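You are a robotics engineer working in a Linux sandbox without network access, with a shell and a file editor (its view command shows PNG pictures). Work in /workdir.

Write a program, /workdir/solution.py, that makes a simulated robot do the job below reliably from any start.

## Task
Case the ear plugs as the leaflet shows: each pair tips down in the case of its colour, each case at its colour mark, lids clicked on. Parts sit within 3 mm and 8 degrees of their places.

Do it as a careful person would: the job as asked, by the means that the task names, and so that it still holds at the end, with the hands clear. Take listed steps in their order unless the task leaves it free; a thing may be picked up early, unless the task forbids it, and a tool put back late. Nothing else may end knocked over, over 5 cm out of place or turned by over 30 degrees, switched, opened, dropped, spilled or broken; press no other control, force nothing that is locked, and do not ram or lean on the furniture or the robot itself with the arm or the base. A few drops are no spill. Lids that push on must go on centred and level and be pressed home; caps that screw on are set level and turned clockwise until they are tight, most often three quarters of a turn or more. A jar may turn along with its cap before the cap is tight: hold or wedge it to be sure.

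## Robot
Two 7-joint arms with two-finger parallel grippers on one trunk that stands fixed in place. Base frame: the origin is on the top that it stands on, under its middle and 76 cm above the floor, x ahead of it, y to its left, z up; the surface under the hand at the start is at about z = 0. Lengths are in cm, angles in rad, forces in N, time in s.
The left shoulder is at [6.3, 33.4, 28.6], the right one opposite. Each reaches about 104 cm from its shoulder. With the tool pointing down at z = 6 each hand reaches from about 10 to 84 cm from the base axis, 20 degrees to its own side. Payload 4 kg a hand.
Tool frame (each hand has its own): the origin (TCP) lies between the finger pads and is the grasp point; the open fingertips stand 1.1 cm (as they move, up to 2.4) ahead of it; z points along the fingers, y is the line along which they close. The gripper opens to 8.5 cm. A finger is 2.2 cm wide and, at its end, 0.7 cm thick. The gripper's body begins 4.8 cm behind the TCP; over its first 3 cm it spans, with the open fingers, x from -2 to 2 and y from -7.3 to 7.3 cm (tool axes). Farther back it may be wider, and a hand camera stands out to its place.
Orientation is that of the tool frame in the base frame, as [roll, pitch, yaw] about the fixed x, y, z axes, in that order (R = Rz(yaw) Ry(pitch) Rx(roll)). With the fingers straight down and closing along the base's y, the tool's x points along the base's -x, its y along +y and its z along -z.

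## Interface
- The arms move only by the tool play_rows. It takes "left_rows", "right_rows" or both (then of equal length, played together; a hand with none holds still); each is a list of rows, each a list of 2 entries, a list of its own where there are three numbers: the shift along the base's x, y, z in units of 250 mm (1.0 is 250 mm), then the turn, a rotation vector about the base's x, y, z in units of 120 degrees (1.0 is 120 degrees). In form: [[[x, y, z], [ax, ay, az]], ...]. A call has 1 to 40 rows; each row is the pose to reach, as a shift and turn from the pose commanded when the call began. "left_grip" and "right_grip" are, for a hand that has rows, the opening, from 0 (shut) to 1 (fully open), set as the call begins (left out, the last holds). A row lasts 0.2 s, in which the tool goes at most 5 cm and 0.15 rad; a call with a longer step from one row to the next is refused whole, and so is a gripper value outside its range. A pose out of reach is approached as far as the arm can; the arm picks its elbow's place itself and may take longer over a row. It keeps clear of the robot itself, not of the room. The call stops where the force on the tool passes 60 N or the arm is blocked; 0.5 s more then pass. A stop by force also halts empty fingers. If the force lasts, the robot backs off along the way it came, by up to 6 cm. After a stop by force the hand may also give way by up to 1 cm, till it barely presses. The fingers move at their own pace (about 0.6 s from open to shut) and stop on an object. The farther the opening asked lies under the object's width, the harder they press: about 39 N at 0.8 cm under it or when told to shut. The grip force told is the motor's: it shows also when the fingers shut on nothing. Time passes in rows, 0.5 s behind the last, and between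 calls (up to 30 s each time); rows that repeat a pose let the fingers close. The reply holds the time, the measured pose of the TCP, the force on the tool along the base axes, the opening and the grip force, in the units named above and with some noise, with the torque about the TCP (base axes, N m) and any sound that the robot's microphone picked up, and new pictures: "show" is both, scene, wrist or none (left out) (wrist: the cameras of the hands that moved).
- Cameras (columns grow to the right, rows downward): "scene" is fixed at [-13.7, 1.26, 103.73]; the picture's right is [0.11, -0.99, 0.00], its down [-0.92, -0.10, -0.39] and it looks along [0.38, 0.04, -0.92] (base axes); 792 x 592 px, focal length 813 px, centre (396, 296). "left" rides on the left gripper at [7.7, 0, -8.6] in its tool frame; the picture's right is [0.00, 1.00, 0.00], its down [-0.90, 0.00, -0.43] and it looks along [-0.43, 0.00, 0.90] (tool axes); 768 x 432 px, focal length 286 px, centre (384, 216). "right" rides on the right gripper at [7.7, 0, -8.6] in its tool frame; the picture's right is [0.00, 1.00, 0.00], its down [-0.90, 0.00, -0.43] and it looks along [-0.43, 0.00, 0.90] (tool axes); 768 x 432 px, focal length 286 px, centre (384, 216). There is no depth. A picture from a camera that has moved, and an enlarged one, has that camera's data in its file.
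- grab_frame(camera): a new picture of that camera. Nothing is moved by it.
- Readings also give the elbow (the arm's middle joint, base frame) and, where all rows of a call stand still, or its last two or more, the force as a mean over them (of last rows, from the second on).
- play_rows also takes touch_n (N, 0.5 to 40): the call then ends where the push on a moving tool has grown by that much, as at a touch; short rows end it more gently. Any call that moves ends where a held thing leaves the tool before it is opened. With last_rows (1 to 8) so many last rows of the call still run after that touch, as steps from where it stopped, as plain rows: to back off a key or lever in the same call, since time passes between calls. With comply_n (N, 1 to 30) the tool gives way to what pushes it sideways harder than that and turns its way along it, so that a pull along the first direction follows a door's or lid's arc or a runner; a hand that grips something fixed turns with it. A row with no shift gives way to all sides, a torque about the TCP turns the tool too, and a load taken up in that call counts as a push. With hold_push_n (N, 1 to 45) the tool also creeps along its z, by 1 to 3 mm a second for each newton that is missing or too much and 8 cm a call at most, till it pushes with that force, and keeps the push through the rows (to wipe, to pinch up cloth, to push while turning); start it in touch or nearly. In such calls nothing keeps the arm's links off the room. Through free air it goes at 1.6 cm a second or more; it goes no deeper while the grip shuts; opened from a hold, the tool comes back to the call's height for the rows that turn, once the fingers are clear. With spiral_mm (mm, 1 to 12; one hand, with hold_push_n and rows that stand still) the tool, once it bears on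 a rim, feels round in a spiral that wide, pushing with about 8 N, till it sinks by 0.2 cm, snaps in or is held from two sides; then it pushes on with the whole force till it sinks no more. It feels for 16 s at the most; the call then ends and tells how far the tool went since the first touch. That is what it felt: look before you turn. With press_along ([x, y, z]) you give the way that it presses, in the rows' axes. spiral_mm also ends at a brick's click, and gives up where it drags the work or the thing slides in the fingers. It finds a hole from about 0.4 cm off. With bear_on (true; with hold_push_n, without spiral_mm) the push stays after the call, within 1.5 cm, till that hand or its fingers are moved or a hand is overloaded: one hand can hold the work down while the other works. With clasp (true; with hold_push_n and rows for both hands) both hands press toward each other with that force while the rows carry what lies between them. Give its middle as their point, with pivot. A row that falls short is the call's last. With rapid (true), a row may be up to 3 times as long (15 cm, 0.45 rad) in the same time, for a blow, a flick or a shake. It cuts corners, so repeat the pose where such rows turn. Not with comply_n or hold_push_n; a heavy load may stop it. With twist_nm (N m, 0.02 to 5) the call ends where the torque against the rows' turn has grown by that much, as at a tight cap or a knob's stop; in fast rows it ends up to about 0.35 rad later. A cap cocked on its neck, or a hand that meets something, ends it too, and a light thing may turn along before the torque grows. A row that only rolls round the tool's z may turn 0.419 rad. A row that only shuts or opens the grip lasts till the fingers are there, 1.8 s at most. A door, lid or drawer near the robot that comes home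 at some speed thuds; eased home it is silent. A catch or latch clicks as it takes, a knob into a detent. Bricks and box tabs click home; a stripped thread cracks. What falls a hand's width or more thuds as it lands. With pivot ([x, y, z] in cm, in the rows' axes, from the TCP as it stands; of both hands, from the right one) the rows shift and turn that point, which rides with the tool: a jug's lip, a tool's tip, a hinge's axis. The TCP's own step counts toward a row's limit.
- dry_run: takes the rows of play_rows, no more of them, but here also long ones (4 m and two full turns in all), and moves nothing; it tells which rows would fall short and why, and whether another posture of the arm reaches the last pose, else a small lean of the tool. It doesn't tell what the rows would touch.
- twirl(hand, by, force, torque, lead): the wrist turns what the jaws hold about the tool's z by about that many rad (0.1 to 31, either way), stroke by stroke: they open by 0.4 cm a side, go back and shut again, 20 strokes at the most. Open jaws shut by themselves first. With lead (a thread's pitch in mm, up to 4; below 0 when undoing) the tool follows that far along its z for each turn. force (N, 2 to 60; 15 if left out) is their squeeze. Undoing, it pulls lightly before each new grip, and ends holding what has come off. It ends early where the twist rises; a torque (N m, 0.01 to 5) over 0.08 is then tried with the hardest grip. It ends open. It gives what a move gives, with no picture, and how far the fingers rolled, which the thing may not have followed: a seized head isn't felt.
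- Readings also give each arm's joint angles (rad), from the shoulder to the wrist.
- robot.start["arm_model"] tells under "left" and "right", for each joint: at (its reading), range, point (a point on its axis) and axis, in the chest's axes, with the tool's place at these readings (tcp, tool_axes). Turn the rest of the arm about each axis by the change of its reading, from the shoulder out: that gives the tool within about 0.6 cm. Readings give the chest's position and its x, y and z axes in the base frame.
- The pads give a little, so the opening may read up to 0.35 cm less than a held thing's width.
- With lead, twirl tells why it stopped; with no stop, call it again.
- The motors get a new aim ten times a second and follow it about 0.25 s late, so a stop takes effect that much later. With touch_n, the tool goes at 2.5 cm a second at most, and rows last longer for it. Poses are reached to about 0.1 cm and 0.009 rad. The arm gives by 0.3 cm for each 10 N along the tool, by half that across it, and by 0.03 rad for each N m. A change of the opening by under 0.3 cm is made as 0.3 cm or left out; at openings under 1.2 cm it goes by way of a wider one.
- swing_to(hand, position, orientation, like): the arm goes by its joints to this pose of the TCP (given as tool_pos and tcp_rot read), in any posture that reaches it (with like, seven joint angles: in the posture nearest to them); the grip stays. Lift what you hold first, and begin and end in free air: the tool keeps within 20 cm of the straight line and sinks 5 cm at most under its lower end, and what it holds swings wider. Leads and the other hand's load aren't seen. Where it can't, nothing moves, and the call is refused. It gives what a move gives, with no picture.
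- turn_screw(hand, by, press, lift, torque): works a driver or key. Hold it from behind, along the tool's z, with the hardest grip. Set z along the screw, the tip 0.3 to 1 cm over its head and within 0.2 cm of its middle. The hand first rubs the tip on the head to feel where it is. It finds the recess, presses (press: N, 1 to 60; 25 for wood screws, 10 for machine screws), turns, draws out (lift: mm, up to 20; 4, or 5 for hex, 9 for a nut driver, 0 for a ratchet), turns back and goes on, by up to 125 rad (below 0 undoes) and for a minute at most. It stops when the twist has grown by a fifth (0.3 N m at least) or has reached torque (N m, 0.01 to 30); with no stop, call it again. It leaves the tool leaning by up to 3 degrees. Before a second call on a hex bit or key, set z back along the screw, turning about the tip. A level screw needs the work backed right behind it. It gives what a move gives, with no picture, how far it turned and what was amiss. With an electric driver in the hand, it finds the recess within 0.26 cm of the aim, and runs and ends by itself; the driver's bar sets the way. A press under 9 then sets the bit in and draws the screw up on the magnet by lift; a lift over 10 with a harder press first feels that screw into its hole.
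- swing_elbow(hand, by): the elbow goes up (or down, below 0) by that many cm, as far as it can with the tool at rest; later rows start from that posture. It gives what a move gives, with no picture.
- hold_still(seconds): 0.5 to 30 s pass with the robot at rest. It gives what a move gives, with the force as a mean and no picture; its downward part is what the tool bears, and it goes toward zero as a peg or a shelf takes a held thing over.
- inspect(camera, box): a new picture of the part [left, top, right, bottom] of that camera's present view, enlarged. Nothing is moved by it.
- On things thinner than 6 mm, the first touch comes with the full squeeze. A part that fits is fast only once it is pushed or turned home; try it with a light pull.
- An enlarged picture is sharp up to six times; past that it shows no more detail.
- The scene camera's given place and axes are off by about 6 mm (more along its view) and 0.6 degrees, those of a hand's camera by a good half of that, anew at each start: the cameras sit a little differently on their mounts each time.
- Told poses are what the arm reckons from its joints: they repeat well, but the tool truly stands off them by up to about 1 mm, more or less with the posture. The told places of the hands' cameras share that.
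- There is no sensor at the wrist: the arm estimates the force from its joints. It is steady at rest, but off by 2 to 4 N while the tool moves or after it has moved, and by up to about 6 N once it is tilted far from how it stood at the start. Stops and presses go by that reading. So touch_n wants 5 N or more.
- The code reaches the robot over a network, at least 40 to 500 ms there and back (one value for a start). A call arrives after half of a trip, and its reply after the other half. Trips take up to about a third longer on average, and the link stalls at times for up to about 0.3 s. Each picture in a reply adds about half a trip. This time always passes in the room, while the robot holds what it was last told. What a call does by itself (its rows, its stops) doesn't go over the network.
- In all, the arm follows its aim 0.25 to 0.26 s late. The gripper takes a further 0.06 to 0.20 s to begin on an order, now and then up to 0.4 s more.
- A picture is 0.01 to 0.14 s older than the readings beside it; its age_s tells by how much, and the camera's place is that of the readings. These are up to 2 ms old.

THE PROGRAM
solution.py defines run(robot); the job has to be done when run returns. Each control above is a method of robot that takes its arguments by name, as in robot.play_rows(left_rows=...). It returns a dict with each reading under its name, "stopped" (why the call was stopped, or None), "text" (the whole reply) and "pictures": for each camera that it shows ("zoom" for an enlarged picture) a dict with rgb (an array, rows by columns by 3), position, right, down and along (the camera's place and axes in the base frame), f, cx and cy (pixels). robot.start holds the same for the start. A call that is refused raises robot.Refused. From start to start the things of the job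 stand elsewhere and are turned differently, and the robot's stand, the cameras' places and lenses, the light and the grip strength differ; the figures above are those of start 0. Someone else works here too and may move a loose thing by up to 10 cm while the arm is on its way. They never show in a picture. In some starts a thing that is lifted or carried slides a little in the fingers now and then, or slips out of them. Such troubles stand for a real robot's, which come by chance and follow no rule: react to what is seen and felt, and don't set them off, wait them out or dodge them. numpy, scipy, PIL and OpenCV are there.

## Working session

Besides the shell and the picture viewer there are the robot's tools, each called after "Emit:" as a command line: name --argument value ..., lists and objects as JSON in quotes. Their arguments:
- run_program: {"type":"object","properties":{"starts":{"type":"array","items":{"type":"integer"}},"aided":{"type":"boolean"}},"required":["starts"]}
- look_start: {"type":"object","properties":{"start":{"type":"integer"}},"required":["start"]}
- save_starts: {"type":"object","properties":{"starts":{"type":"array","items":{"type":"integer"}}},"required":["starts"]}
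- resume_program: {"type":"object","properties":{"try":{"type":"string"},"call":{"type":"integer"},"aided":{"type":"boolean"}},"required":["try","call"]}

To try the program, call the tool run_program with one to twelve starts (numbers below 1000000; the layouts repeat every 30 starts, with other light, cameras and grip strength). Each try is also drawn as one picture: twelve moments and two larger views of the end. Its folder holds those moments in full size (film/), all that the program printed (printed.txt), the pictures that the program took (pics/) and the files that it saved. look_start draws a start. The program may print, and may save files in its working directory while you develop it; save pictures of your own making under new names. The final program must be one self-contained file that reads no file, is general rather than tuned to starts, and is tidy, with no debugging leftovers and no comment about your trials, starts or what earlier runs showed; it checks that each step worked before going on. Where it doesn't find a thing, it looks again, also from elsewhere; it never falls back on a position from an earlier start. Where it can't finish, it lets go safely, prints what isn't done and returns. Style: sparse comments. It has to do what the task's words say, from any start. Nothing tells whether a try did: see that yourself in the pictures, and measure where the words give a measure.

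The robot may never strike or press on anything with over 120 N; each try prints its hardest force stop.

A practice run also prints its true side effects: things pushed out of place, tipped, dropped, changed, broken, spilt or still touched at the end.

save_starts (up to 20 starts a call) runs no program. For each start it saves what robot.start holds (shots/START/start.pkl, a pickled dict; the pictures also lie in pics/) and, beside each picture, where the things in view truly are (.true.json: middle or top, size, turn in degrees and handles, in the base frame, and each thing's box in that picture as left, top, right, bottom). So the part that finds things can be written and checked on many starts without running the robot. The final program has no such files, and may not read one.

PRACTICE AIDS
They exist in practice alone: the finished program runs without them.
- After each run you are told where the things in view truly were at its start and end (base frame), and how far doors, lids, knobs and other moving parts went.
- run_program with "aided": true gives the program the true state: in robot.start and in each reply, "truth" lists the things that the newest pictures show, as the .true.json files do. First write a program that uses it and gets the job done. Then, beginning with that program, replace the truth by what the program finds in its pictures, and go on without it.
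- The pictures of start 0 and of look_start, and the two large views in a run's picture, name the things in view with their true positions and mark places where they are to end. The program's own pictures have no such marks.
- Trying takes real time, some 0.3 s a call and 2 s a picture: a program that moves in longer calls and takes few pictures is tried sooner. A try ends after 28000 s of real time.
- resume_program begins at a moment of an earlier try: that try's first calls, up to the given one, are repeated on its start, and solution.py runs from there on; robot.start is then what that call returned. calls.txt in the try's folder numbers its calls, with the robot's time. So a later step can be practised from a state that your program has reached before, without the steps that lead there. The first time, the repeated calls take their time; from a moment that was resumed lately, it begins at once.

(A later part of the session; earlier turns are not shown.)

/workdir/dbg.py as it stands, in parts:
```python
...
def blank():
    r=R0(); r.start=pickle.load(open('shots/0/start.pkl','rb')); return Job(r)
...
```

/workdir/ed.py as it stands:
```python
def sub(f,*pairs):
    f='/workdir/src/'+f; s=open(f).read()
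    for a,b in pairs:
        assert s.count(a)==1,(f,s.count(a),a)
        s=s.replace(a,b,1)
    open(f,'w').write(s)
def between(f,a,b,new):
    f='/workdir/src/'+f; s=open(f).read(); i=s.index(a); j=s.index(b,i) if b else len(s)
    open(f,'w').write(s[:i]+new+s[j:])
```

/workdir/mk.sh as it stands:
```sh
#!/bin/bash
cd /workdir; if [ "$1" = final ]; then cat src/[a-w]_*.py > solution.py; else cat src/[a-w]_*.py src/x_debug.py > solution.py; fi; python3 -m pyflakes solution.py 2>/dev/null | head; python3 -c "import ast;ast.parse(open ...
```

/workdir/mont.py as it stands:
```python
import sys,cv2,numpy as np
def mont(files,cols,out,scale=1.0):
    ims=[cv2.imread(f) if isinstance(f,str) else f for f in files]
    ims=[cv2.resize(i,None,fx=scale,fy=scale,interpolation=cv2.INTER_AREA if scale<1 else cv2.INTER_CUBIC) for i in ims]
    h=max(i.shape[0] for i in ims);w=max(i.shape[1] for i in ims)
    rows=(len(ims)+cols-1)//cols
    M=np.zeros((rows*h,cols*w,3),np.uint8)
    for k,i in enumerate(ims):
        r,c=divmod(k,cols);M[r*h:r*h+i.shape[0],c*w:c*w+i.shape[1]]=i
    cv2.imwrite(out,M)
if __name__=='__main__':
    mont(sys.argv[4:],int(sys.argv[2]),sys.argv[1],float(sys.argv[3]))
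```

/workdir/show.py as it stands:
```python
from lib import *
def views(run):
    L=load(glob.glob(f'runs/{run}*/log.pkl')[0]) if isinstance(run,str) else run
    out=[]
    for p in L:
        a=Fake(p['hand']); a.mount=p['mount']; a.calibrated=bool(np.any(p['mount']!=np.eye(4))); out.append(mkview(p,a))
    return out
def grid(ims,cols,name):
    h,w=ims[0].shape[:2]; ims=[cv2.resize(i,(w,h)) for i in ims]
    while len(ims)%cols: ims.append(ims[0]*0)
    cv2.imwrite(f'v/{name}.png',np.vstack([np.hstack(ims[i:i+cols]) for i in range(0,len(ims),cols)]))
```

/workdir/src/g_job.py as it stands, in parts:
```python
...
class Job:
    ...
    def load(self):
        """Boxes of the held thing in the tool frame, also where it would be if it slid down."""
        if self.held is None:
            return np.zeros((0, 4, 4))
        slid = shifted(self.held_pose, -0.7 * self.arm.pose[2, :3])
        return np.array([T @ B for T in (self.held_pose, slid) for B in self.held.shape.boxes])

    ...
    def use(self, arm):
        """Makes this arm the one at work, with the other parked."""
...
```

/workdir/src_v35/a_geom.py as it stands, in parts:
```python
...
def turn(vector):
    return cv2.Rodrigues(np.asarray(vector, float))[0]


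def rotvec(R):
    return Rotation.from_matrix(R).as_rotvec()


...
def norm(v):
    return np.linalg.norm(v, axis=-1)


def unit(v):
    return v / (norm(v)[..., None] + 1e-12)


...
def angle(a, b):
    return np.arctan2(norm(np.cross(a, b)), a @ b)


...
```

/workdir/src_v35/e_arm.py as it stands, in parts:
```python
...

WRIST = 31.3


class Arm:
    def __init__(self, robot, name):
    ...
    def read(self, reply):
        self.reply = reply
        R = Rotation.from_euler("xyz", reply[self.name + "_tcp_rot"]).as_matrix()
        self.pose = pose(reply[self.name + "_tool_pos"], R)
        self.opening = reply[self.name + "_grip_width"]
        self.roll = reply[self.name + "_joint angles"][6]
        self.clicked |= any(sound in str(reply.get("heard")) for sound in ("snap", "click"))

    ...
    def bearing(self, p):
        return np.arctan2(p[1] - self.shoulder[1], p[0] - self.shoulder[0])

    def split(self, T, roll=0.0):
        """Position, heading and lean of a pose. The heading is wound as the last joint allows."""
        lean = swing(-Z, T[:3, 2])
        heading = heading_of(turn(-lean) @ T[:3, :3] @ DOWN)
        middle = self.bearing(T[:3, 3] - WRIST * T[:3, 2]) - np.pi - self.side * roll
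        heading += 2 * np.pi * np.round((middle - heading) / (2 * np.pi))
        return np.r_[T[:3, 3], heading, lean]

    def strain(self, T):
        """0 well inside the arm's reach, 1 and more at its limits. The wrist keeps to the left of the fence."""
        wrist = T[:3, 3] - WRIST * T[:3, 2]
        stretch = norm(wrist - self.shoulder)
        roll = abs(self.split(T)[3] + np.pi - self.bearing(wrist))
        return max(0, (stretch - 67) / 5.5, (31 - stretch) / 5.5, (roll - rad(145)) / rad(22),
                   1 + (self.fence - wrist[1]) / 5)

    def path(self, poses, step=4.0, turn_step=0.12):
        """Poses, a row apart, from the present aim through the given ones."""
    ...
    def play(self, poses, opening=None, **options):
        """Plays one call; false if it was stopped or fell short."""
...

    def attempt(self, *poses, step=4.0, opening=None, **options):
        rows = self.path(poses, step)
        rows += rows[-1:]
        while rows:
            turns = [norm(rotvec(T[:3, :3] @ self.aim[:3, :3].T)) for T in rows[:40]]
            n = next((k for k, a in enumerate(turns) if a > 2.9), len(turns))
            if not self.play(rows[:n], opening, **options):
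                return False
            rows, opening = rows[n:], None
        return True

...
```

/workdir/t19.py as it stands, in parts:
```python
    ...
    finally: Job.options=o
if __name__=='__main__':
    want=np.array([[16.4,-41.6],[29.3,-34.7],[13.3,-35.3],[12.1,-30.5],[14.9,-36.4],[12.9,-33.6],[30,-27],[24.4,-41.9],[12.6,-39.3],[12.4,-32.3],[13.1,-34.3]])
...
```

View /workdir/v/a.png

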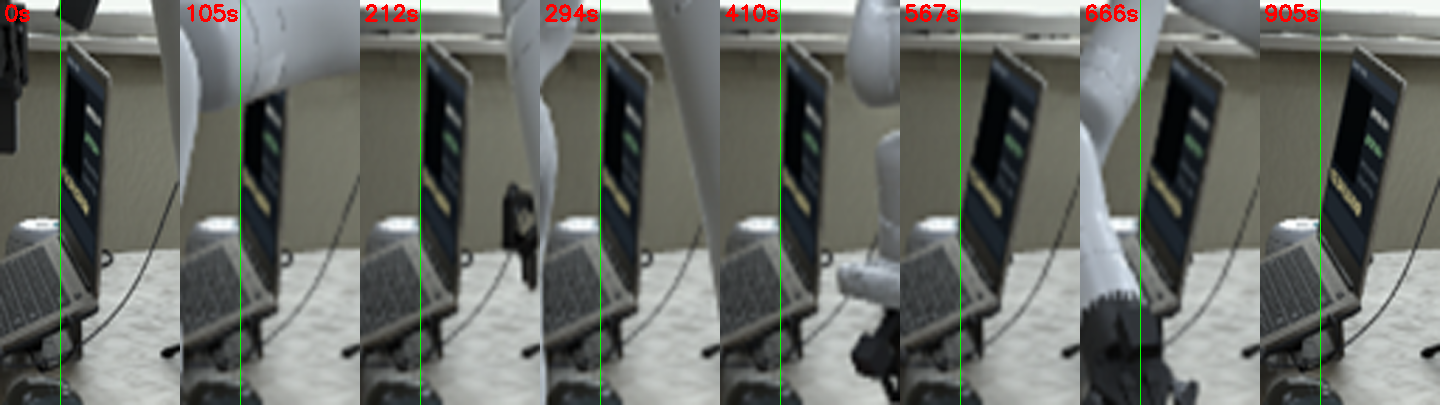

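```bash
cd /workdir && python3 - <<'E'
import glob,json,numpy as np
from scipy.spatial.transform import Rotation as Ro
C=[l.split() for l in open('runs/037_start164/calls.txt')]
looks=[(int(c[0]),float(c[1])) for c in C if c[3] in('grab_frame','inspect')]
P=sorted((int(f.split('/')[-1].split('_')[0]),f) for f in glob.glob('runs/037_start164/pics/*.json'))
P=P[-len(looks):]
Rc=np.array([[0,1,0],[-.9,0,-.43],[-.43,0,.9]]).T
for (c,t),(n,f) in zip(looks,P):
    if 395<t<575:
        d=json.load(open(f)); R=np.c_[d['right'],d['down'],d['along']]@Rc.T; p=np.array(d['position'])-R@[7.7,0,-8.6]
        if 'zoom' in f or c%3==0: print(c,t,f.split('/')[-1][:-5],'tcp',p.round(),'wrist',(p-31.3*R[:,2]).round())
E
python3 - <<'E'
import glob,pickle,numpy as np
rows=[]
for f in glob.glob('/workdir/runs/03[0-5]_start*/trace.pkl'):
    T=pickle.load(open(f,'rb')); s=int(f.split('start')[1].split('/')[0])
    for t in T:
        e=t[4].get('right_elbow')
        if e is not None and e[1]<-48 and e[0]>20: rows.append((f.split('/')[3],t[0],t[2],np.round(e).tolist(),np.round(t[4]['right_tool_pos']).tolist()))
print(len(rows))
for r in sorted(rows,key=lambda r:r[3][1]-r[3][0])[:8]: print(*r)
E
```

```text
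391 407.1 432_zoom tcp [ 20. -19.  12.] wrist [ 23. -15.  43.]
393 408.4 434_zoom tcp [ 22. -16.   9.] wrist [ 25. -12.  39.]
402 417.4 444_zoom tcp [23.  5. 11.] wrist [23. 10. 42.]
409 424.9 451_zoom tcp [30.  5. 12.] wrist [30. 10. 42.]
416 436.5 459_zoom tcp [ 29. -40.  10.] wrist [ 32. -30.  39.]
418 437.7 461_zoom tcp [ 30. -37.   6.] wrist [ 32. -26.  36.]
426 449.0 469_zoom tcp [25. 21.  7.] wrist [36. 21. 37.]
439 467.6 483_zoom tcp [27. 21. 11.] wrist [11. 21. 38.]
441 468.8 485_zoom tcp [23. 21.  7.] wrist [ 8. 21. 34.]
450 480.0 494_zoom tcp [24.  1. 11.] wrist [ 41. -16.  31.]
457 487.7 502_zoom tcp [32.  1. 11.] wrist [ 48. -16.  31.]
464 509.2 510_zoom tcp [ 33. -27.  13.] wrist [ 33. -27.  44.]
466 510.4 512_zoom tcp [ 33. -23.   9.] wrist [ 33. -23.  40.]
475 519.0 521_zoom tcp [23. -2. 11.] wrist [23. -2. 42.]
482 526.5 528_zoom tcp [30. -2. 12.] wrist [30. -2. 43.]
494 558.7 541_zoom tcp [ 20. -30.  11.] wrist [ 20. -30.  43.]
496 560.0 543_zoom tcp [ 20. -34.   8.] wrist [ 20. -34.  39.]
16
035_start38 437 g [40.0, -56.0, 38.0] [32.0, -11.0, 7.0]
035_start38 438 let_go [40.0, -56.0, 38.0] [32.0, -11.0, 7.0]
035_start38 435 lower [39.0, -56.0, 41.0] [32.0, -11.0, 10.0]
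035_start38 436 g [40.0, -55.0, 39.0] [32.0, -11.0, 8.0]
035_start38 439 let_go [39.0, -56.0, 41.0] [32.0, -11.0, 11.0]
035_start38 432 travel [38.0, -56.0, 43.0] [24.0, -11.0, 11.0]
034_start31 612 travel [26.0, -56.0, 58.0] [31.0, -16.0, 14.0]
033_start63 354 travel [27.0, -54.0, 59.0] [36.0, -15.0, 16.0]
```

```bash
cd /workdir
cat > solution.py <<'E'
def run(robot):
    s=robot.start
    print({k:s[k] for k in s if k.startswith('right') and ('elbow' in k or 'joint' in k or 'pos' in k)})
    r=robot.hold_still(seconds=0.5)
    print(r['right_elbow'],r['right_joint angles'])
    robot.grab_frame(camera='scene')
E
python3 - <<'E'
import pickle,numpy as np
m=pickle.load(open('/workdir/shots/0/start.pkl','rb'))['arm_model']['right']
for k in ('at','range','point','axis'): print(k,np.round(m[k],2).tolist())
E
cat > t20.py <<'E'
from lib import *
D=[]
for f in glob.glob('/workdir/runs/0[23]*_start*/trace.pkl'):
    for t in pickle.load(open(f,'rb')):
        h=list(t[5])[0].split('_')[0]
        if t[3] is None or h+'_elbow' not in t[4]: continue
        # aim logged before the call's update: pair the next entry's aim with this reading
        D.append((f.split('/')[3],t[0],h,t[3],np.array(t[4][h+'_tool_pos']),np.array(t[4][h+'_elbow'])))
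R=[]
for a,b in zip(D,D[1:]):
    if a[0]==b[0] and a[2]==b[2] and norm(b[3][:3,3]-a[4])<.5: R.append((a[0],a[1],a[2],b[3],a[5]))
pickle.dump(R,open('elb.pkl','wb')); print(len(D),len(R))
E
python3 t20.py
```

```text
at [0.71, 0.34, -0.08, 1.54, 0.03, 1.26, 2.35]
range [[-3.05, 3.05], [-2.2, 2.2], [-3.05, 3.05], [0.03, 2.53], [-3.05, 3.05], [-2.04, 2.04], [-3.05, 3.05]]
point [[6.0, -33.0, -12.83], [6.35, -33.41, 0.0], [12.14, -29.29, 19.82], [17.06, -24.23, 39.64], [30.52, -9.61, 33.31], [37.57, -2.4, 30.08], [37.55, -2.37, 13.34]]
axis [[0.0, 0.0, 1.0], [-0.65, 0.76, 0.0], [-0.26, -0.22, -0.94], [-0.71, 0.71, 0.03], [-0.67, -0.68, 0.3], [-0.71, 0.7, 0.0], [0.0, -0.0, 1.0]]
7876 7791
```

Emit:
resume_program --try "runs/037_start164" --call 454

```text
start 164: the program ran to its end; ended at 486 s after 2 calls; force stops 0; side effects: laptop lid is still touched; sampler case teal is still touched; sampler plug teal is still touched; picture: runs/038_start164/film.png
truly, at the start (base frame, cm): sample case middle [21.9, 30.3, 2.1], turned -150.0 degrees; sample ear plug middle [22.1, -28.7, 2.4], turned -57.0 degrees; sample ear plug middle [35.2, -16.5, 2.4], turned -14.0 degrees; sample case middle [34.9, 21.7, 2.1], turned -12.0 degrees; sample ear plug middle [21.8, -16.8, 2.4], turned -78.0 degrees; sample ear plug middle [30.1, -36.6, 0.6], turned 4.0 degrees; sample case middle [32.8, 31.6, 2.1], turned 165.0 degrees; sample ear plug middle [32.7, -23.2, 2.6], turned -90.0 degrees; sample case middle [19.8, 21.2, 1.9], turned -170.0 degrees; sample ear plug middle [22.6, -19.8, 1.5], turned -94.0 degrees; sample ear plug middle [29.0, -27.4, 2.4], turned -47.0 degrees; sample case lid middle [40.3, 13.2, 2.1], turned -86.0 degrees; sample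 case lid middle [40.3, 4.4, 2.1], turned -96.0 degrees; sample case lid middle [40.3, -4.4, 2.1], turned -87.0 degrees; sample case lid middle [41.7, -14.4, 2.1], turned 136.0 degrees; sampler leaflet middle [56.0, 13.5, 13.3], turned -90.0 degrees
truly, at the end (base frame, cm): sample case middle [30.5, 9.3, 3.5], turned -90.0 degrees; sample ear plug middle [30.4, 8.1, 4.4], turned -137.0 degrees; sample ear plug middle [30.4, 10.4, 4.4], turned 43.0 degrees; sample case middle [30.5, 3.1, 3.4], turned -90.0 degrees; sample ear plug middle [30.5, 4.2, 4.4], turned -49.0 degrees; sample ear plug middle [30.5, 1.9, 4.6], turned -149.0 degrees; sample case middle [30.5, -3.1, 3.5], turned 90.0 degrees; sample ear plug middle [32.7, -23.2, 2.6], turned -90.0 degrees; sample case middle [30.5, -9.3, 3.5], turned -90.0 degrees; sample ear plug middle [22.6, -19.8, 1.5], turned -94.0 degrees; sample ear plug middle [29.0, -27.4, 2.4], turned -47.0 degrees; sample case lid middle [40.3, 13.2, 2.1], turned -86.0 degrees; sample case lid middle [40.3, 4.4, 2.1], turned -96.0 degrees; sample case lid middle [40.3, -4.4, 2.1], turned -87.0 degrees; sample case lid middle [41.7, -14.4, 2.1], turned 136.0 degrees; sample stand middle [29.3, 0.0, 2.0], turned -90.0 degrees
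truly, parts that move: right mouse button slides from 0 (shut) to 1 (open) mm: -0 at the start, -0 to -0 on the way, -0 at the end
{'right_tool_pos': [31.79, 0.68, 6.97], 'right_joint angles': [-0.323, 1.58, -1.484, 1.801, 0.827, 0.995, 1.147], 'right_elbow': [45.5, -47.39, 28.8], "right joints allow a turn about the tool's z of": [5.76, -2.269]}
[45.5, -47.39, 28.8] [-0.323, 1.58, -1.484, 1.801, 0.827, 0.995, 1.147]
```

```bash
cd /workdir && ./mk.sh final >/dev/null && cat > t21.py <<'E'
from lib import *
R=pickle.load(open('elb.pkl','rb'))
def feats(h,T,e):
    side=1 if h=='left' else -1; S=np.array([6.3,33.4*side,28.6]); W=T[:3,3]-WRIST*T[:3,2]
    u=unit(W-S); up=unit(Z-u*u[2]); lat=np.cross(up,u); v=e-S
    sw=np.degrees(np.arctan2(v@lat,v@up))   # + = toward the arm's left
    lean=-T[:3,2]
    return sw,np.degrees(np.arcsin(lean@lat)),np.degrees(np.arctan2(lean@u,lean@up)),norm(W-S),norm(v),norm(W-e),np.degrees(angle(W-e,T[:3,2]))
if __name__=='__main__':
  import matplotlib; matplotlib.use('Agg'); import matplotlib.pyplot as P
  fig,ax=P.subplots(2,3,figsize=(15,8))
  for i,h in enumerate(('right','left')):
    r=[x for x in R if x[2]==h]; F=np.array([feats(*x[2:]) for x in r]); E=np.array([x[4] for x in r])
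    print(h,len(r),'upper',F[:,4].mean().round(2),F[:,4].std().round(2),'fore',F[:,5].mean().round(2),F[:,5].std().round(2),'min z',E[:,2].min())
    ax[i,0].scatter(F[:,1],F[:,0],c=F[:,2],s=5,cmap='jet'); ax[i,0].set_title(h+' swivel vs side lean (c=fore lean)')
    ax[i,1].scatter(F[:,2],F[:,0],c=F[:,1],s=5,cmap='jet'); ax[i,1].set_title('swivel vs fore lean')
    P.colorbar(ax[i,2].scatter(E[:,0],E[:,1],c=E[:,2],s=5,cmap='jet'))
  P.tight_layout(); P.savefig('v/a.png',dpi=80)
E
python3 t21.py
```

```text
Traceback (most recent call last):
  File "/workdir/t21.py", line 10, in <module>
    import matplotlib; matplotlib.use('Agg'); import matplotlib.pyplot as P
    ^^^^^^^^^^^^^^^^^
ModuleNotFoundError: No module named 'matplotlib'
```

View /workdir/v/a.png

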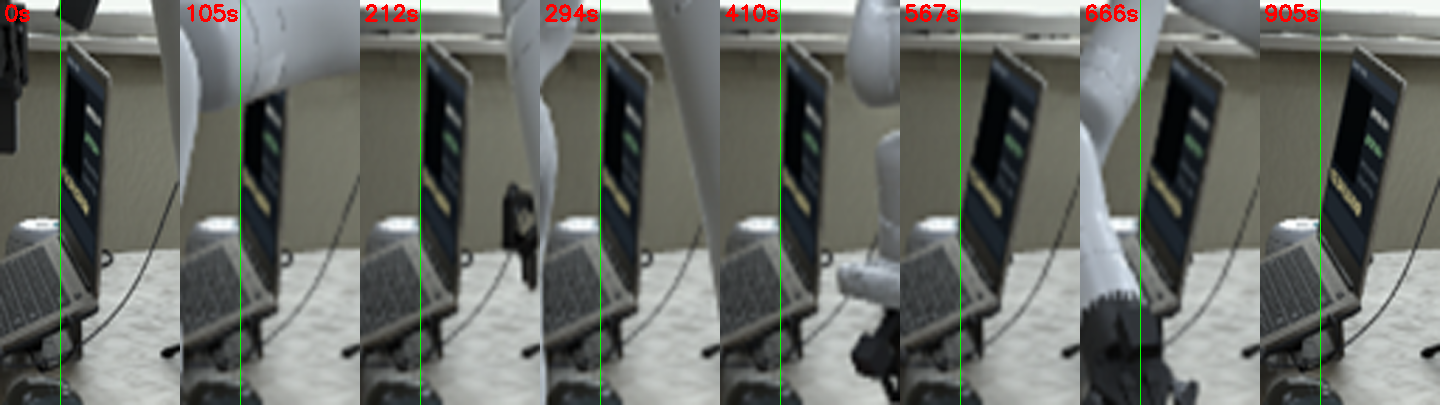

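```bash
cd /workdir && python3 - <<'E'
s=open('t21.py').read(); s=s[:s.index("if __name__")]+'''if __name__=='__main__':
  for h in ('right','left'):
    r=[x for x in R if x[2]==h]; F=np.array([feats(*x[2:]) for x in r]); E=np.array([x[4] for x in r])
    print(h,len(r),'upper',F[:,4].mean().round(1),'fore',F[:,5].mean().round(1),'min z',E[:,2].min(),'| rows: side lean; cols: fore lean <-20,-20..0,0..20,20..40,>40; cell min/max swivel')
    for lo in range(-60,60,15):
        out=[]
        for a,b in ((-99,-20),(-20,0),(0,20),(20,40),(40,99)):
            m=(F[:,1]>=lo)&(F[:,1]<lo+15)&(F[:,2]>=a)&(F[:,2]<b)
            out.append(f'{F[m,0].min():4.0f}/{F[m,0].max():4.0f}' if m.any() else ' '*9)
        print(f'{lo:4d}',' | '.join(out))
'''
open('t21.py','w').write(s)
E
python3 t21.py
```

```text
right 3431 upper 42.1 fore 31.2 min z 32.81 | rows: side lean; cols: fore lean <-20,-20..0,0..20,20..40,>40; cell min/max swivel
 -60           |           |  -23/ -21 |  -44/ -20 |          
 -45           |           |           |  -76/  -5 |          
 -30  -36/ -34 |  -46/   6 |  -62/   3 |  -76/  17 |   -2/  -0
 -15  -25/  -6 |  -51/  28 |  -55/  29 |  -54/  24 |  -23/   1
   0           |    4/   8 |  -63/  31 |  -43/  27 |  -29/   3
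  15           |   -3/  24 |  -40/  23 |  -30/  -7 |          
  30           |   -2/  -1 |  -22/  21 |           |          
  45           |           |  -35/  -3 |   -8/  -8 |          
left 4360 upper 42.1 fore 31.2 min z 35.69 | rows: side lean; cols: fore lean <-20,-20..0,0..20,20..40,>40; cell min/max swivel
 -60           |           |   18/  18 |   20/  20 |          
 -45           |           |   21/  21 |           |          
 -30           |  -34/  50 |  -34/  50 |  -38/   6 |    1/  37
 -15           |   15/  52 |  -59/  60 |  -69/  45 |   -5/  50
   0           |  -48/  53 |  -78/  67 |  -72/  67 |  -15/  30
  15           |  -34/  46 |  -21/  54 |  -15/  70 |    0/  49
  30           |           |           |   39/  50 |   48/  48
  45           |           |   55/  55 |   56/  56 |          
```

```bash
cd /workdir && cat > t22.py <<'E'
from t21 import *
from dbg import blank
j=blank(); A={a.name:a for a in j.arms}
def roll(h,T):
    a=A[h]; W=T[:3,3]-WRIST*T[:3,2]; return np.degrees(a.split(T)[3]+np.pi-a.bearing(W))
for h in ('right','left'):
    r=[x for x in R if x[2]==h and x[3][2,3]<35]; F=np.array([(*feats(*x[2:]),roll(h,x[3])) for x in r])
    Xm=np.c_[np.ones(len(F)),F[:,1],F[:,2],F[:,3]-55,F[:,7]]; c=np.linalg.lstsq(Xm,F[:,0],rcond=None)[0]
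    print(h,'1,side,fore,stretch,roll',c.round(2),'res',(Xm@c-F[:,0]).std().round(1),'of',F[:,0].std().round(1))
last=None
for x in R:
    if x[0]=='035_start38' and x[2]=='right' and 380<x[1]<470:
        f=feats(*x[2:]); 
        if last is None or abs(f[0]-last)>2: print(x[1],'sw %.0f side %.0f fore %.0f str %.0f roll %.0f'%(*f[:4],roll('right',x[3])),x[4].round())
        last=f[0]
E
python3 t22.py
```

```text
right 1,side,fore,stretch,roll [-13.03   0.18  -0.02  -0.08  -0.17] res 12.8 of 19.0
left 1,side,fore,stretch,roll [10.94  0.27  0.16  0.11 -0.14] res 18.5 of 20.1
392 sw -2 side -0 fore 60 str 62 roll 45 [  8. -33.  71.]
395 sw 1 side 0 fore 37 str 44 roll -107 [ 12. -28.  70.]
402 sw -8 side 0 fore 22 str 40 roll -50 [ 20. -23.  67.]
405 sw -24 side 0 fore 16 str 43 roll 34 [ 28. -22.  62.]
408 sw -22 side 0 fore 20 str 36 roll 47 [ 27. -29.  65.]
411 sw -36 side -25 fore 35 str 26 roll 84 [ 15. -51.  66.]
414 sw -27 side -19 fore 6 str 41 roll 50 [ 29. -32.  64.]
421 sw -22 side 30 fore 7 str 51 roll 96 [19. -6. 58.]
432 sw -66 side -39 fore 38 str 35 roll 125 [ 38. -56.  43.]
446 sw -15 side 8 fore 46 str 37 roll 16 [ 26. -41.  65.]
457 sw -29 side 12 fore 41 str 41 roll 24 [ 29. -18.  60.]
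467 sw -25 side 0 fore 36 str 46 roll 40 [ 22. -33.  67.]
```

```bash
cd /workdir && cat > solution.py <<'E'
def run(robot):
    def show(n,r): print(n,r['time'],r['right_tool_pos'],r['right_tcp_rot'],r['right_elbow'],r['right_joint angles'],[l[:200] for l in r['text'].split('\n') if not l.startswith(('left','right_','chest','time')) and 'joints allow' not in l])
    up=[[[0,0,.1],[0,0,0]],[[0,0,.2],[0,0,0]],[[0,0,.2],[0,0,0]]]
    show('open',robot.play_rows(right_rows=[[[0,0,0],[0,0,0]]],right_grip=.2))
    show('up',robot.play_rows(right_rows=up))
    for by in (15,40,40):
        try: show(by,robot.swing_elbow(hand='right',by=by))
        except robot.Refused as e: print('refused',by,e)
    show('still',robot.play_rows(right_rows=[[[0,0,0],[0,0,0]]]*2))
    show('up',robot.play_rows(right_rows=up))
E
```

```text
(no output)
```

Emit:
resume_program --try "runs/037_start164" --call 454

```text
start 164: the program ran to its end; ended at 495 s after 7 calls; force stops 0; side effects: none; picture: runs/039_start164/film.png
truly, at the start (base frame, cm): sample case middle [21.9, 30.3, 2.1], turned -150.0 degrees; sample ear plug middle [22.1, -28.7, 2.4], turned -57.0 degrees; sample ear plug middle [35.2, -16.5, 2.4], turned -14.0 degrees; sample case middle [34.9, 21.7, 2.1], turned -12.0 degrees; sample ear plug middle [21.8, -16.8, 2.4], turned -78.0 degrees; sample ear plug middle [30.1, -36.6, 0.6], turned 4.0 degrees; sample case middle [32.8, 31.6, 2.1], turned 165.0 degrees; sample ear plug middle [32.7, -23.2, 2.6], turned -90.0 degrees; sample case middle [19.8, 21.2, 1.9], turned -170.0 degrees; sample ear plug middle [22.6, -19.8, 1.5], turned -94.0 degrees; sample ear plug middle [29.0, -27.4, 2.4], turned -47.0 degrees; sample case lid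 middle [40.3, 13.2, 2.1], turned -86.0 degrees; sample case lid middle [40.3, 4.4, 2.1], turned -96.0 degrees; sample case lid middle [40.3, -4.4, 2.1], turned -87.0 degrees; sample case lid middle [41.7, -14.4, 2.1], turned 136.0 degrees; sampler leaflet middle [56.0, 13.5, 13.3], turned -90.0 degrees
truly, at the end (base frame, cm): sample case middle [30.5, 9.3, 3.5], turned -90.0 degrees; sample ear plug middle [30.4, 8.1, 4.4], turned -137.0 degrees; sample ear plug middle [30.4, 10.4, 4.4], turned 43.0 degrees; sample case middle [30.5, 3.1, 3.5], turned -90.0 degrees; sample ear plug middle [30.4, 4.2, 4.4], turned -49.0 degrees; sample ear plug middle [30.5, 1.9, 4.4], turned -148.0 degrees; sample case middle [30.5, -3.1, 3.5], turned 90.0 degrees; sample ear plug middle [32.7, -23.2, 2.6], turned -90.0 degrees; sample case middle [30.5, -9.3, 3.5], turned -90.0 degrees; sample ear plug middle [22.6, -19.8, 1.5], turned -94.0 degrees; sample ear plug middle [29.0, -27.4, 2.4], turned -47.0 degrees; sample case lid middle [40.3, 13.2, 2.1], turned -86.0 degrees; sample case lid middle [40.3, 4.4, 2.1], turned -96.0 degrees; sample case lid middle [40.3, -4.4, 2.1], turned -87.0 degrees; sample case lid middle [41.7, -14.4, 2.1], turned 136.0 degrees; sample stand middle [29.3, 0.0, 2.0], turned -90.0 degrees
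open 486.3 [31.79, 0.68, 6.97] [3.133, -0.871, 2.361] [45.5, -47.39, 28.8] [-0.323, 1.58, -1.484, 1.801, 0.827, 0.995, 1.147] []
up 487.5 [31.75, 0.61, 11.94] [3.133, -0.871, 2.361] [45.41, -47.52, 32.02] [-0.325, 1.506, -1.562, 1.799, 0.761, 1.044, 1.103] []
15 489.6 [31.75, 0.65, 11.91] [3.133, -0.871, 2.361] [42.61, -43.29, 46.7] [-0.251, 1.14, -1.11, 1.801, 0.143, 0.829, 1.672] []
40 492.4 [31.74, 0.68, 11.95] [3.131, -0.873, 2.363] [34.81, -26.0, 58.52] [0.257, 0.784, -0.178, 1.822, -0.778, 1.082, 2.522] ['right hand out of reach, approached as far as the arm can: row 1']
40 493.3 [31.76, 0.67, 11.93] [3.133, -0.871, 2.361] [34.79, -26.0, 58.39] [0.257, 0.784, -0.18, 1.822, -0.778, 1.082, 2.522] ['right hand out of reach, approached as far as the arm can: row 1']
still 494.2 [31.76, 0.67, 11.93] [3.133, -0.871, 2.361] [34.79, -26.0, 58.39] [0.257, 0.785, -0.18, 1.822, -0.778, 1.082, 2.52] []
up 495.4 [31.82, 0.67, 16.93] [3.131, -0.871, 2.364] [31.79, -27.01, 61.3] [0.25, 0.682, -0.187, 1.799, -0.752, 1.169, 2.428] []
```

```bash
cd /workdir && cat > e1.py <<'E'
from ed import *
sub('e_arm.py',('''WRIST = 31.3


''','''def wrist_of(T):
    return T[:3, 3] - 31.3 * T[:3, 2]


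'''),('''        middle = self.bearing(T[:3, 3] - WRIST * T[:3, 2]) - np.pi''','''        middle = self.bearing(wrist_of(T)) - np.pi'''),
('''        wrist = T[:3, 3] - WRIST * T[:3, 2]
''','''        wrist = wrist_of(T)
'''),
('''    def attempt(self, *poses, step=4.0, opening=None, **options):
        rows = self.path(poses, step)
        rows += rows[-1:]
        while rows:
            turns = [norm(rotvec(T[:3, :3] @ self.aim[:3, :3].T)) for T in rows[:40]]
            n = next((k for k, a in enumerate(turns) if a > 2.9), len(turns))
            if not self.play(rows[:n], opening, **options):
''','''    def turning(self, T):
        """How much the hand turns from the aim to a pose, above all against the arm's upright plane."""
        a, b = (turn(-Z * self.bearing(wrist_of(S))) @ S[:3, :3] for S in (self.aim, T))
        return max(norm(rotvec(T[:3, :3] @ self.aim[:3, :3].T)) / 2, norm(rotvec(a @ b.T)) + 2 * angle(a[:, 2], b[:, 2]))

    def raise_elbow(self):
        along = unit(wrist_of(self.pose) - self.shoulder)
        out, up = (v - along * (along @ v) for v in (self.reply[self.name + "_elbow"] - self.shoulder, Z))
        rise = norm(out) * unit(up)[2] - out[2]
        if rise > 0.1 * norm(out) + 0.5:
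            with contextlib.suppress(self.robot.Refused):
                self.read(self.robot.swing_elbow(hand=self.name, by=float(rise)))
                self.aim = self.pose if self.reply["stopped"] else self.aim

    def attempt(self, *poses, step=4.0, opening=None, **options):
        """Turns are made in stages with the elbow raised between, since they let it drift out into the room."""
        rows = self.path(poses, step)
        rows += rows[-1:]
        while rows:
            turns = [self.turning(T) for T in rows[:40]]
            n = next((k for k, a in enumerate(turns) if k and a > 1.4), len(turns))
            if max(turns) > 0.5:
                self.raise_elbow()
            if not self.play(rows[:n], opening, **options):
'''))
E
python3 e1.py && grep -n WRIST src/*.py; sed -i 's/W=T\[:3,3\]-WRIST\*T\[:3,2\]/W=wrist_of(T)/' t21.py t22.py; ./mk.sh && awk 'length>120{print FILENAME": "FNR}' src/[a-w]_*.py
```

```text
1694 solution.py
src/e_arm.py: 107
```

Emit:
run_program --starts '[164,38]' --aided true

```text
start 164: the program ran to its end; ended at 811 s after 766 calls; force stops 0; side effects: none; picture: runs/040_start164/film.png
truly, at the start (base frame, cm): sample case middle [21.9, 30.3, 2.1], turned -150.0 degrees; sample ear plug middle [22.1, -28.7, 2.4], turned -57.0 degrees; sample ear plug middle [35.2, -16.5, 2.4], turned -14.0 degrees; sample case middle [34.9, 21.7, 2.1], turned -12.0 degrees; sample ear plug middle [21.8, -16.8, 2.4], turned -78.0 degrees; sample ear plug middle [30.1, -36.6, 0.6], turned 4.0 degrees; sample case middle [32.8, 31.6, 2.1], turned 165.0 degrees; sample ear plug middle [32.7, -23.2, 2.6], turned -90.0 degrees; sample case middle [19.8, 21.2, 1.9], turned -170.0 degrees; sample ear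 plug middle [22.6, -19.8, 1.5], turned -94.0 degrees; sample ear plug middle [29.0, -27.4, 2.4], turned -47.0 degrees; sample case lid middle [40.3, 13.2, 2.1], turned -86.0 degrees; sample case lid middle [40.3, 4.4, 2.1], turned -96.0 degrees; sample case lid middle [40.3, -4.4, 2.1], turned -87.0 degrees; sample case lid middle [41.7, -14.4, 2.1], turned 136.0 degrees; sampler leaflet middle [56.0, 13.5, 13.3], turned -90.0 degrees
truly, at the end (base frame, cm): sample case middle [30.5, 9.3, 3.5], turned -90.0 degrees; sample case middle [30.5, 3.1, 3.5], turned -90.0 degrees; sample case middle [30.5, -3.1, 3.5], turned 90.0 degrees; sample ear plug middle [30.4, -1.9, 4.4], turned -30.0 degrees; sample ear plug middle [30.4, -4.2, 4.4], turned -94.0 degrees; sample case middle [30.5, -9.3, 3.5], turned -90.0 degrees; sample ear plug middle [30.5, -10.4, 4.4], turned 171.0 degrees; sample ear plug middle [30.4, -8.1, 4.4], turned -131.0 degrees; sample case lid middle [30.4, -9.3, 5.4], turned -90.0 degrees; sample case lid middle [30.5, 9.3, 5.3], turned -90.0 degrees; sample case lid middle [30.5, -3.1, 5.3], turned -90.0 degrees; sample case lid middle [30.5, 3.1, 5.3], turned 90.0 degrees; mobile phone middle [25.3, -65.5, 32.4], turned -112.0 degrees; camera head middle [30.3, -59.6, 38.6], turned to -0.0 degrees (shut -45.0, open 45.0); camera swivel arm middle [30.6, -58.5, 38.3], turned to -0.0 degrees (shut -90.0, open 90.0); pocket camera middle [30.0, -60.1, 33.4], turned -112.0 degrees
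truly, parts that move: right mouse button slides from 0 (shut) to 1 (open) mm: -0 at the start, -0 to -0 on the way, -0 at the end; mouse wheel turns from 0 (shut) to 360 (open) degrees: -0 at the start, -0 to -0 on the way, -0 at the end; left mouse button slides from 0 (shut) to 1 (open) mm: -0 at the start, -0 to -0 on the way, -0 at the end; camera head turns from -45 (shut) to 45 (open) degrees: -0 at the start, -0 to -0 on the way, -0 at the end; camera swivel arm turns from -90 (shut) to 90 (open) degrees: -0 at the start, -0 to -0 on the way, -0 at the end
All done.

start 38: the program ran to its end; ended at 1007 s after 960 calls; force stops 0; side effects: none; picture: runs/040_start38/film.png
truly, at the start (base frame, cm): sample case middle [21.3, 22.4, 2.1], turned -105.0 degrees; sample ear plug middle [22.9, -37.6, 2.4], turned -108.0 degrees; sample ear plug middle [35.0, -20.6, 2.4], turned 0.0 degrees; sample case middle [34.7, 14.5, 2.1], turned -98.0 degrees; sample ear plug middle [24.1, -24.0, 2.4], turned 99.0 degrees; sample ear plug middle [35.0, -40.9, 1.5], turned -44.0 degrees; sample case middle [31.2, 22.6, 2.1], turned 48.0 degrees; sample ear plug middle [24.8, -42.2, 0.6], turned 170.0 degrees; sample ear plug middle [32.7, -28.2, 2.6], turned -90.0 degrees; sample case middle [24.5, 13.2, 2.1], turned 75.0 degrees; sample ear plug middle [24.3, -28.6, 2.4], turned 83.0 degrees; sample ear plug middle [29.3, -37.3, 2.4], turned -133.0 degrees; sample case lid middle [41.5, 9.7, 2.1], turned 122.0 degrees; sample case lid middle [40.3, -0.6, 2.1], turned -96.0 degrees; sample case lid middle [40.3, -9.4, 2.1], turned -87.0 degrees; sample case lid middle [40.3, -18.2, 2.1], turned -92.0 degrees
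truly, at the end (base frame, cm): sample case middle [30.5, 4.3, 3.5], turned -90.0 degrees; sample ear plug middle [23.9, -37.5, 2.1], turned -99.0 degrees; sample ear plug middle [30.5, 5.5, 4.4], turned 32.0 degrees; sample case middle [30.5, -1.9, 3.5], turned -90.0 degrees; sample ear plug middle [30.5, -3.1, 4.4], turned -89.0 degrees; sample ear plug middle [30.6, -0.8, 4.4], turned -73.0 degrees; sample case middle [30.5, -8.1, 3.5], turned 90.0 degrees; sample ear plug middle [30.5, -9.3, 4.4], turned -17.0 degrees; sample ear plug middle [30.5, -7.0, 4.4], turned -98.0 degrees; sample case middle [30.5, -14.3, 3.5], turned 90.0 degrees; sample ear plug middle [30.5, -13.1, 4.4], turned 87.0 degrees; sample ear plug middle [30.5, -15.4, 4.4], turned 142.0 degrees; sample case lid middle [41.5, 9.7, 2.1], turned 122.0 degrees; sample case lid middle [40.3, -0.6, 2.1], turned -96.0 degrees; sample case lid middle [40.3, -9.4, 2.1], turned -87.0 degrees; sample case lid middle [40.3, -18.2, 2.1], turned -92.0 degrees
red plug: the left arm didn't get there: stopped in row 4 (left hand): the held thing left the tool; the commanded pose is now the measured one
red plug: the red plug can't be got at
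red plug: the red plug can't be got at
red plug: the red plug can't be got at
red plug: the red plug can't be got at
red plug: the red plug can't be got at
red plug: the red plug can't be got at
red plug: the red plug can't be got at
red plug: the red plug can't be got at
red plug: the red plug can't be got at
red plug: the red plug can't be got at
red plug: the red plug can't be got at
teal plug: the left arm didn't get there: stopped in row 4 (left hand): the held thing left the tool; the commanded pose is now the measured one
teal plug: the left arm didn't get there: stopped in row 6 (left hand): the held thing left the tool; the commanded pose is now the measured one
red plug: the red plug can't be got at
red plug: the red plug can't be got at
red plug: the red plug can't be got at
Stopped: too many failures.
Not done: red plug, red lid, teal lid, purple lid, white lid
```

```bash
cd /workdir; ls; wc -l src/*; cat t9.py; cat dbg.py; tail -40 runs/040_start38/out.txt
```

```text
cal1.py
dbg.py
dev.py
e1.py
ed.py
elb.pkl
exlib.py
fin.py
final_v36.py
fs.py
lib.py
mk.sh
mont.py
mounts.pkl
o.sh
pics
runs
shots
show.py
sm.py
solution.py
src
src_v30
src_v35
st.pkl
start0
t1.py
t10.py
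t11.py
t12.py
t13.py
t14.py
t15.py
t16.py
t17.py
t18.py
t19.py
t2.py
t20.py
t21.py
t22.py
t3.py
t4.py
t5.py
t6.py
t7.py
t8.py
t9.py
th7.pkl
tr.py
v
   83 src/a_geom.py
  132 src/b_parts.py
  183 src/c_vision.py
  272 src/d_find.py
  164 src/e_arm.py
  157 src/f_plan.py
  602 src/g_job.py
   55 src/x_collect.py
  101 src/x_debug.py
   26 src/x_survey.py
 1775 total
from dbg import *
L=load('runs/034_start63/log.pkl'); V=views(L)
ks=[i for i,p in enumerate(L) if p['call']>420]
k=ks[0]; j=state(V,k); j.surveys={a:1 for a in j.arms}; j.arm=j.arms[1]; j.arms[0].fence=j.stand[1,3]-32
th=[t for t in j.loose if t.name=='purple plug'][0]
ob=j.obstacles(th); sp=j.free_spots(th); print([s.round(1) for s in sp])
for g in grasps(th):
    if g.width<2.5: continue
    pick=th.pose@g.twist@g.pose; a=j.arms[0].split(pick)
    B=np.concatenate([backed_off(pick,b)@gripper(g.width+.8) for b in(0,1.5,3.5,7)]); r=gaps(B,ob); kk=np.argmin(r)
    if kk in(15,16) and r[kk]<-.15: continue
    print(round(g.cost,1),pick[:2,3].round(1),np.degrees(a[3:]).round(),[round(max(x.strain(pick),x.strain(backed_off(pick,7))),2) for x in j.arms],kk,np.argmin(gaps(ob[kk],B))%18,r[kk].round(2),len(j.spare_goals(th,sp,g)))
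from show import *
import collections
class R0: pass
def blank():
    r=R0(); r.start=pickle.load(open('shots/0/start.pkl','rb')); return Job(r)
def state(V,k):
    j=blank(); p=V[k].p; j.stand=p['stand']; j.list_steps(V[1:7]); j.board=p.get('board'); j.leaflet=p.get('leaflet')
    for s in j.steps: s.done=any(s.kind==a and norm((j.stand@s.place-T)[:3,3])<.5 for a,b,T in p['placed'])
    j.loose=[Thing(*t) for t in p.get('loose',[])]; return j
def why(j,th,goals,arms=None):
    ob=j.obstacles(th); c=collections.Counter(); arms=arms or j.arms
    for g in grasps(th):
        pick=th.pose@g.twist@g.pose; o=goals(g)
        if not o: c['nogoal']+=1; continue
        if min(max(a.strain(pick),a.strain(backed_off(pick,7))) for a in arms)>=1: c['strain']+=1; continue
        if crowding(pick,g.width,g.width+.8,ob)==np.inf:
            B=np.concatenate([backed_off(pick,b)@gripper(g.width+.8) for b in(0,1.5,3.5,7)]); r=gaps(B,ob); k=np.argmin(r)
            c['pick%d/%d'%(k,np.argmin(gaps(ob[k],B))%18)]+=1; continue
        ok=[goal for goal,e in o if crowding(goal@g.pose,g.width,g.width+1,ob)<np.inf]
        if not ok:
            c['place']+=1; continue
        if not any(max(a.strain(pick),a.strain(goal@g.pose))<1 for a in arms for goal in ok): c['strain2']+=1; continue
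        c['ok']+=1
    print(th.name,th.centre.round(1),round(np.degrees(th.tilt)),dict(c.most_common()))
def crop(v,things,c,k=3,r=150):
    k=k if v.p['f']<400 else 1
    u=v.project([c])[0].astype(int); im=draw(v,[(t.shape,t.pose) for t in things],False,k)
    im=cv2.copyMakeBorder(im,r+400,r+400,r+400,r+400,0); return im[u[1]*k+400:u[1]*k+400+2*r,u[0]*k+400:u[0]*k+400+2*r]
[806 836s]   seen purple plug [ 24.86 -42.16   0.6 ] tilt 80 sc 0.91 | err [ 0.06  0.04 -0.  ] ttilt 79 dyaw 0.0
[810 841s]   shut 1.0 [0.5, -1.1, -0.7]
[814 848s]   held purple plug [33.51 13.16  4.9 ] tilt 80 sc 0.63 | err [ 0.01  0.06 -0.2 ] ttilt 79 dyaw 0.0 moved [-0.   -0.   -0.15] w 1.0
[817 853s]   lower short -0.12 off [0.02 0.01] stand [29.36 -4.96]
[822 856s]   plan left direct cost 4.6 open 2.0 at [33.6 13.1  1.6] head -90>-270 lean 40>40
[832 871s]   seen purple plug [33.67 13.19  1.5 ] tilt 80 sc 0.91 | err [ 0.07  0.19 -0.  ] ttilt 79 dyaw 0.0
[836 876s]   shut 0.52 [-0.9, 0.1, 1.4]
[843 885s]   held purple plug [22.85 -9.18  8.88] tilt 0 sc 0.87 | err [ 0.05  0.02 -0.12] ttilt 1 dyaw 0.0 moved [0.01 0.   0.09] w 0.52
[844 885s]   stand [-0.03 -0.  ] 0.85
[847 891s]   lower short -0.03 off [-0.08 -0.01] stand [29.36 -4.96]
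[847 891s]   home True -0.03 off [-0.08 -0.01]
[850 893s]   sits True [-0.02 -0.07] purple plug [30.55 -9.21  4.4 ] tilt 0 sc 0.86 | err [0.05 0.09 0.  ] ttilt 0 dyaw 0.0
[850 893s] == white plug
[853 893s]   plan left direct cost 2.1 open 2.0 at [ 24.4 -28.5   2.4] head -270>-270 lean 0>0
[860 912s]   seen white plug [ 24.38 -28.62   2.4 ] tilt 0 sc 0.87 | err [ 0.08 -0.02 -0.  ] ttilt 0 dyaw 0.0
[864 916s]   shut 0.52 [1.4, -1.1, 1.0]
[869 920s]   held white plug [ 22.8  -13.05   7.99] tilt 0 sc 0.55 | err [ 0.    0.05 -0.11] ttilt 2 dyaw 0.0 moved [-0.   -0.   -0.14] w 0.52
[870 920s]   stand [-0.01  0.01] 0.89
[873 926s]   lower short 0.00 off [-0.06 -0.02] stand [29.36 -4.96]
[873 926s]   home True 0.00 off [-0.06 -0.02]
[876 928s]   sits True [ 0.   -0.02] white plug [ 30.54 -13.11   4.4 ] tilt 0 sc 0.91 | err [ 0.04 -0.01  0.  ] ttilt 0 dyaw 0.0
[876 928s] == white plug
[879 928s]   plan left direct cost 2.6 open 2.0 at [ 29.4 -37.3   2.4] head -195>-270 lean 20>20
[886 942s]   seen white plug [ 29.43 -37.26   2.4 ] tilt 0 sc 0.96 | err [0.13 0.04 0.  ] ttilt 0 dyaw 0.0
[890 946s]   shut 0.52 [0.6, -1.2, 0.0]
[897 954s]   held white plug [ 22.79 -15.39   8.5 ] tilt 0 sc 0.52 | err [-0.01 -0.09  0.2 ] ttilt 1 dyaw 0.0 moved [0.   0.   0.18] w 0.52
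[898 954s]   stand [-0.02  0.07] 0.8
[901 959s]   lower short -0.01 off [-0.07 -0.04] stand [29.36 -4.96]
[901 959s]   home True -0.01 off [-0.07 -0.04]
[904 961s]   sits True [-0.    0.01] white plug [ 30.53 -15.41   4.4 ] tilt 0 sc 0.95 | err [ 0.03 -0.01  0.  ] ttilt 0 dyaw 0.0
[904 961s] == red plug
[904 961s]   FAIL the red plug can't be got at w 1.48
[932 983s] stock rp0.86 cl0.81 cl0.75 cl0.74 cl0.74 leaflet [17.1 13.6]
[932 983s]   FAIL the red plug can't be got at w 8.51
[960 1007s]   seen clear lid [41.61  9.7   2.14] tilt 0 sc 0.81 | err [0.11 0.   0.04] ttilt 0 dyaw -0.1
[960 1007s] stock rp0.83 cl0.81 cl0.79 cl0.74 cl0.72 leaflet [17.1 13.6]
[960 1007s]   FAIL the red plug can't be got at w 8.51
[960 1007s] ABORT
[960 1007s]   FAIL too many failures w 8.51
[960 1007s] cpu 207
```

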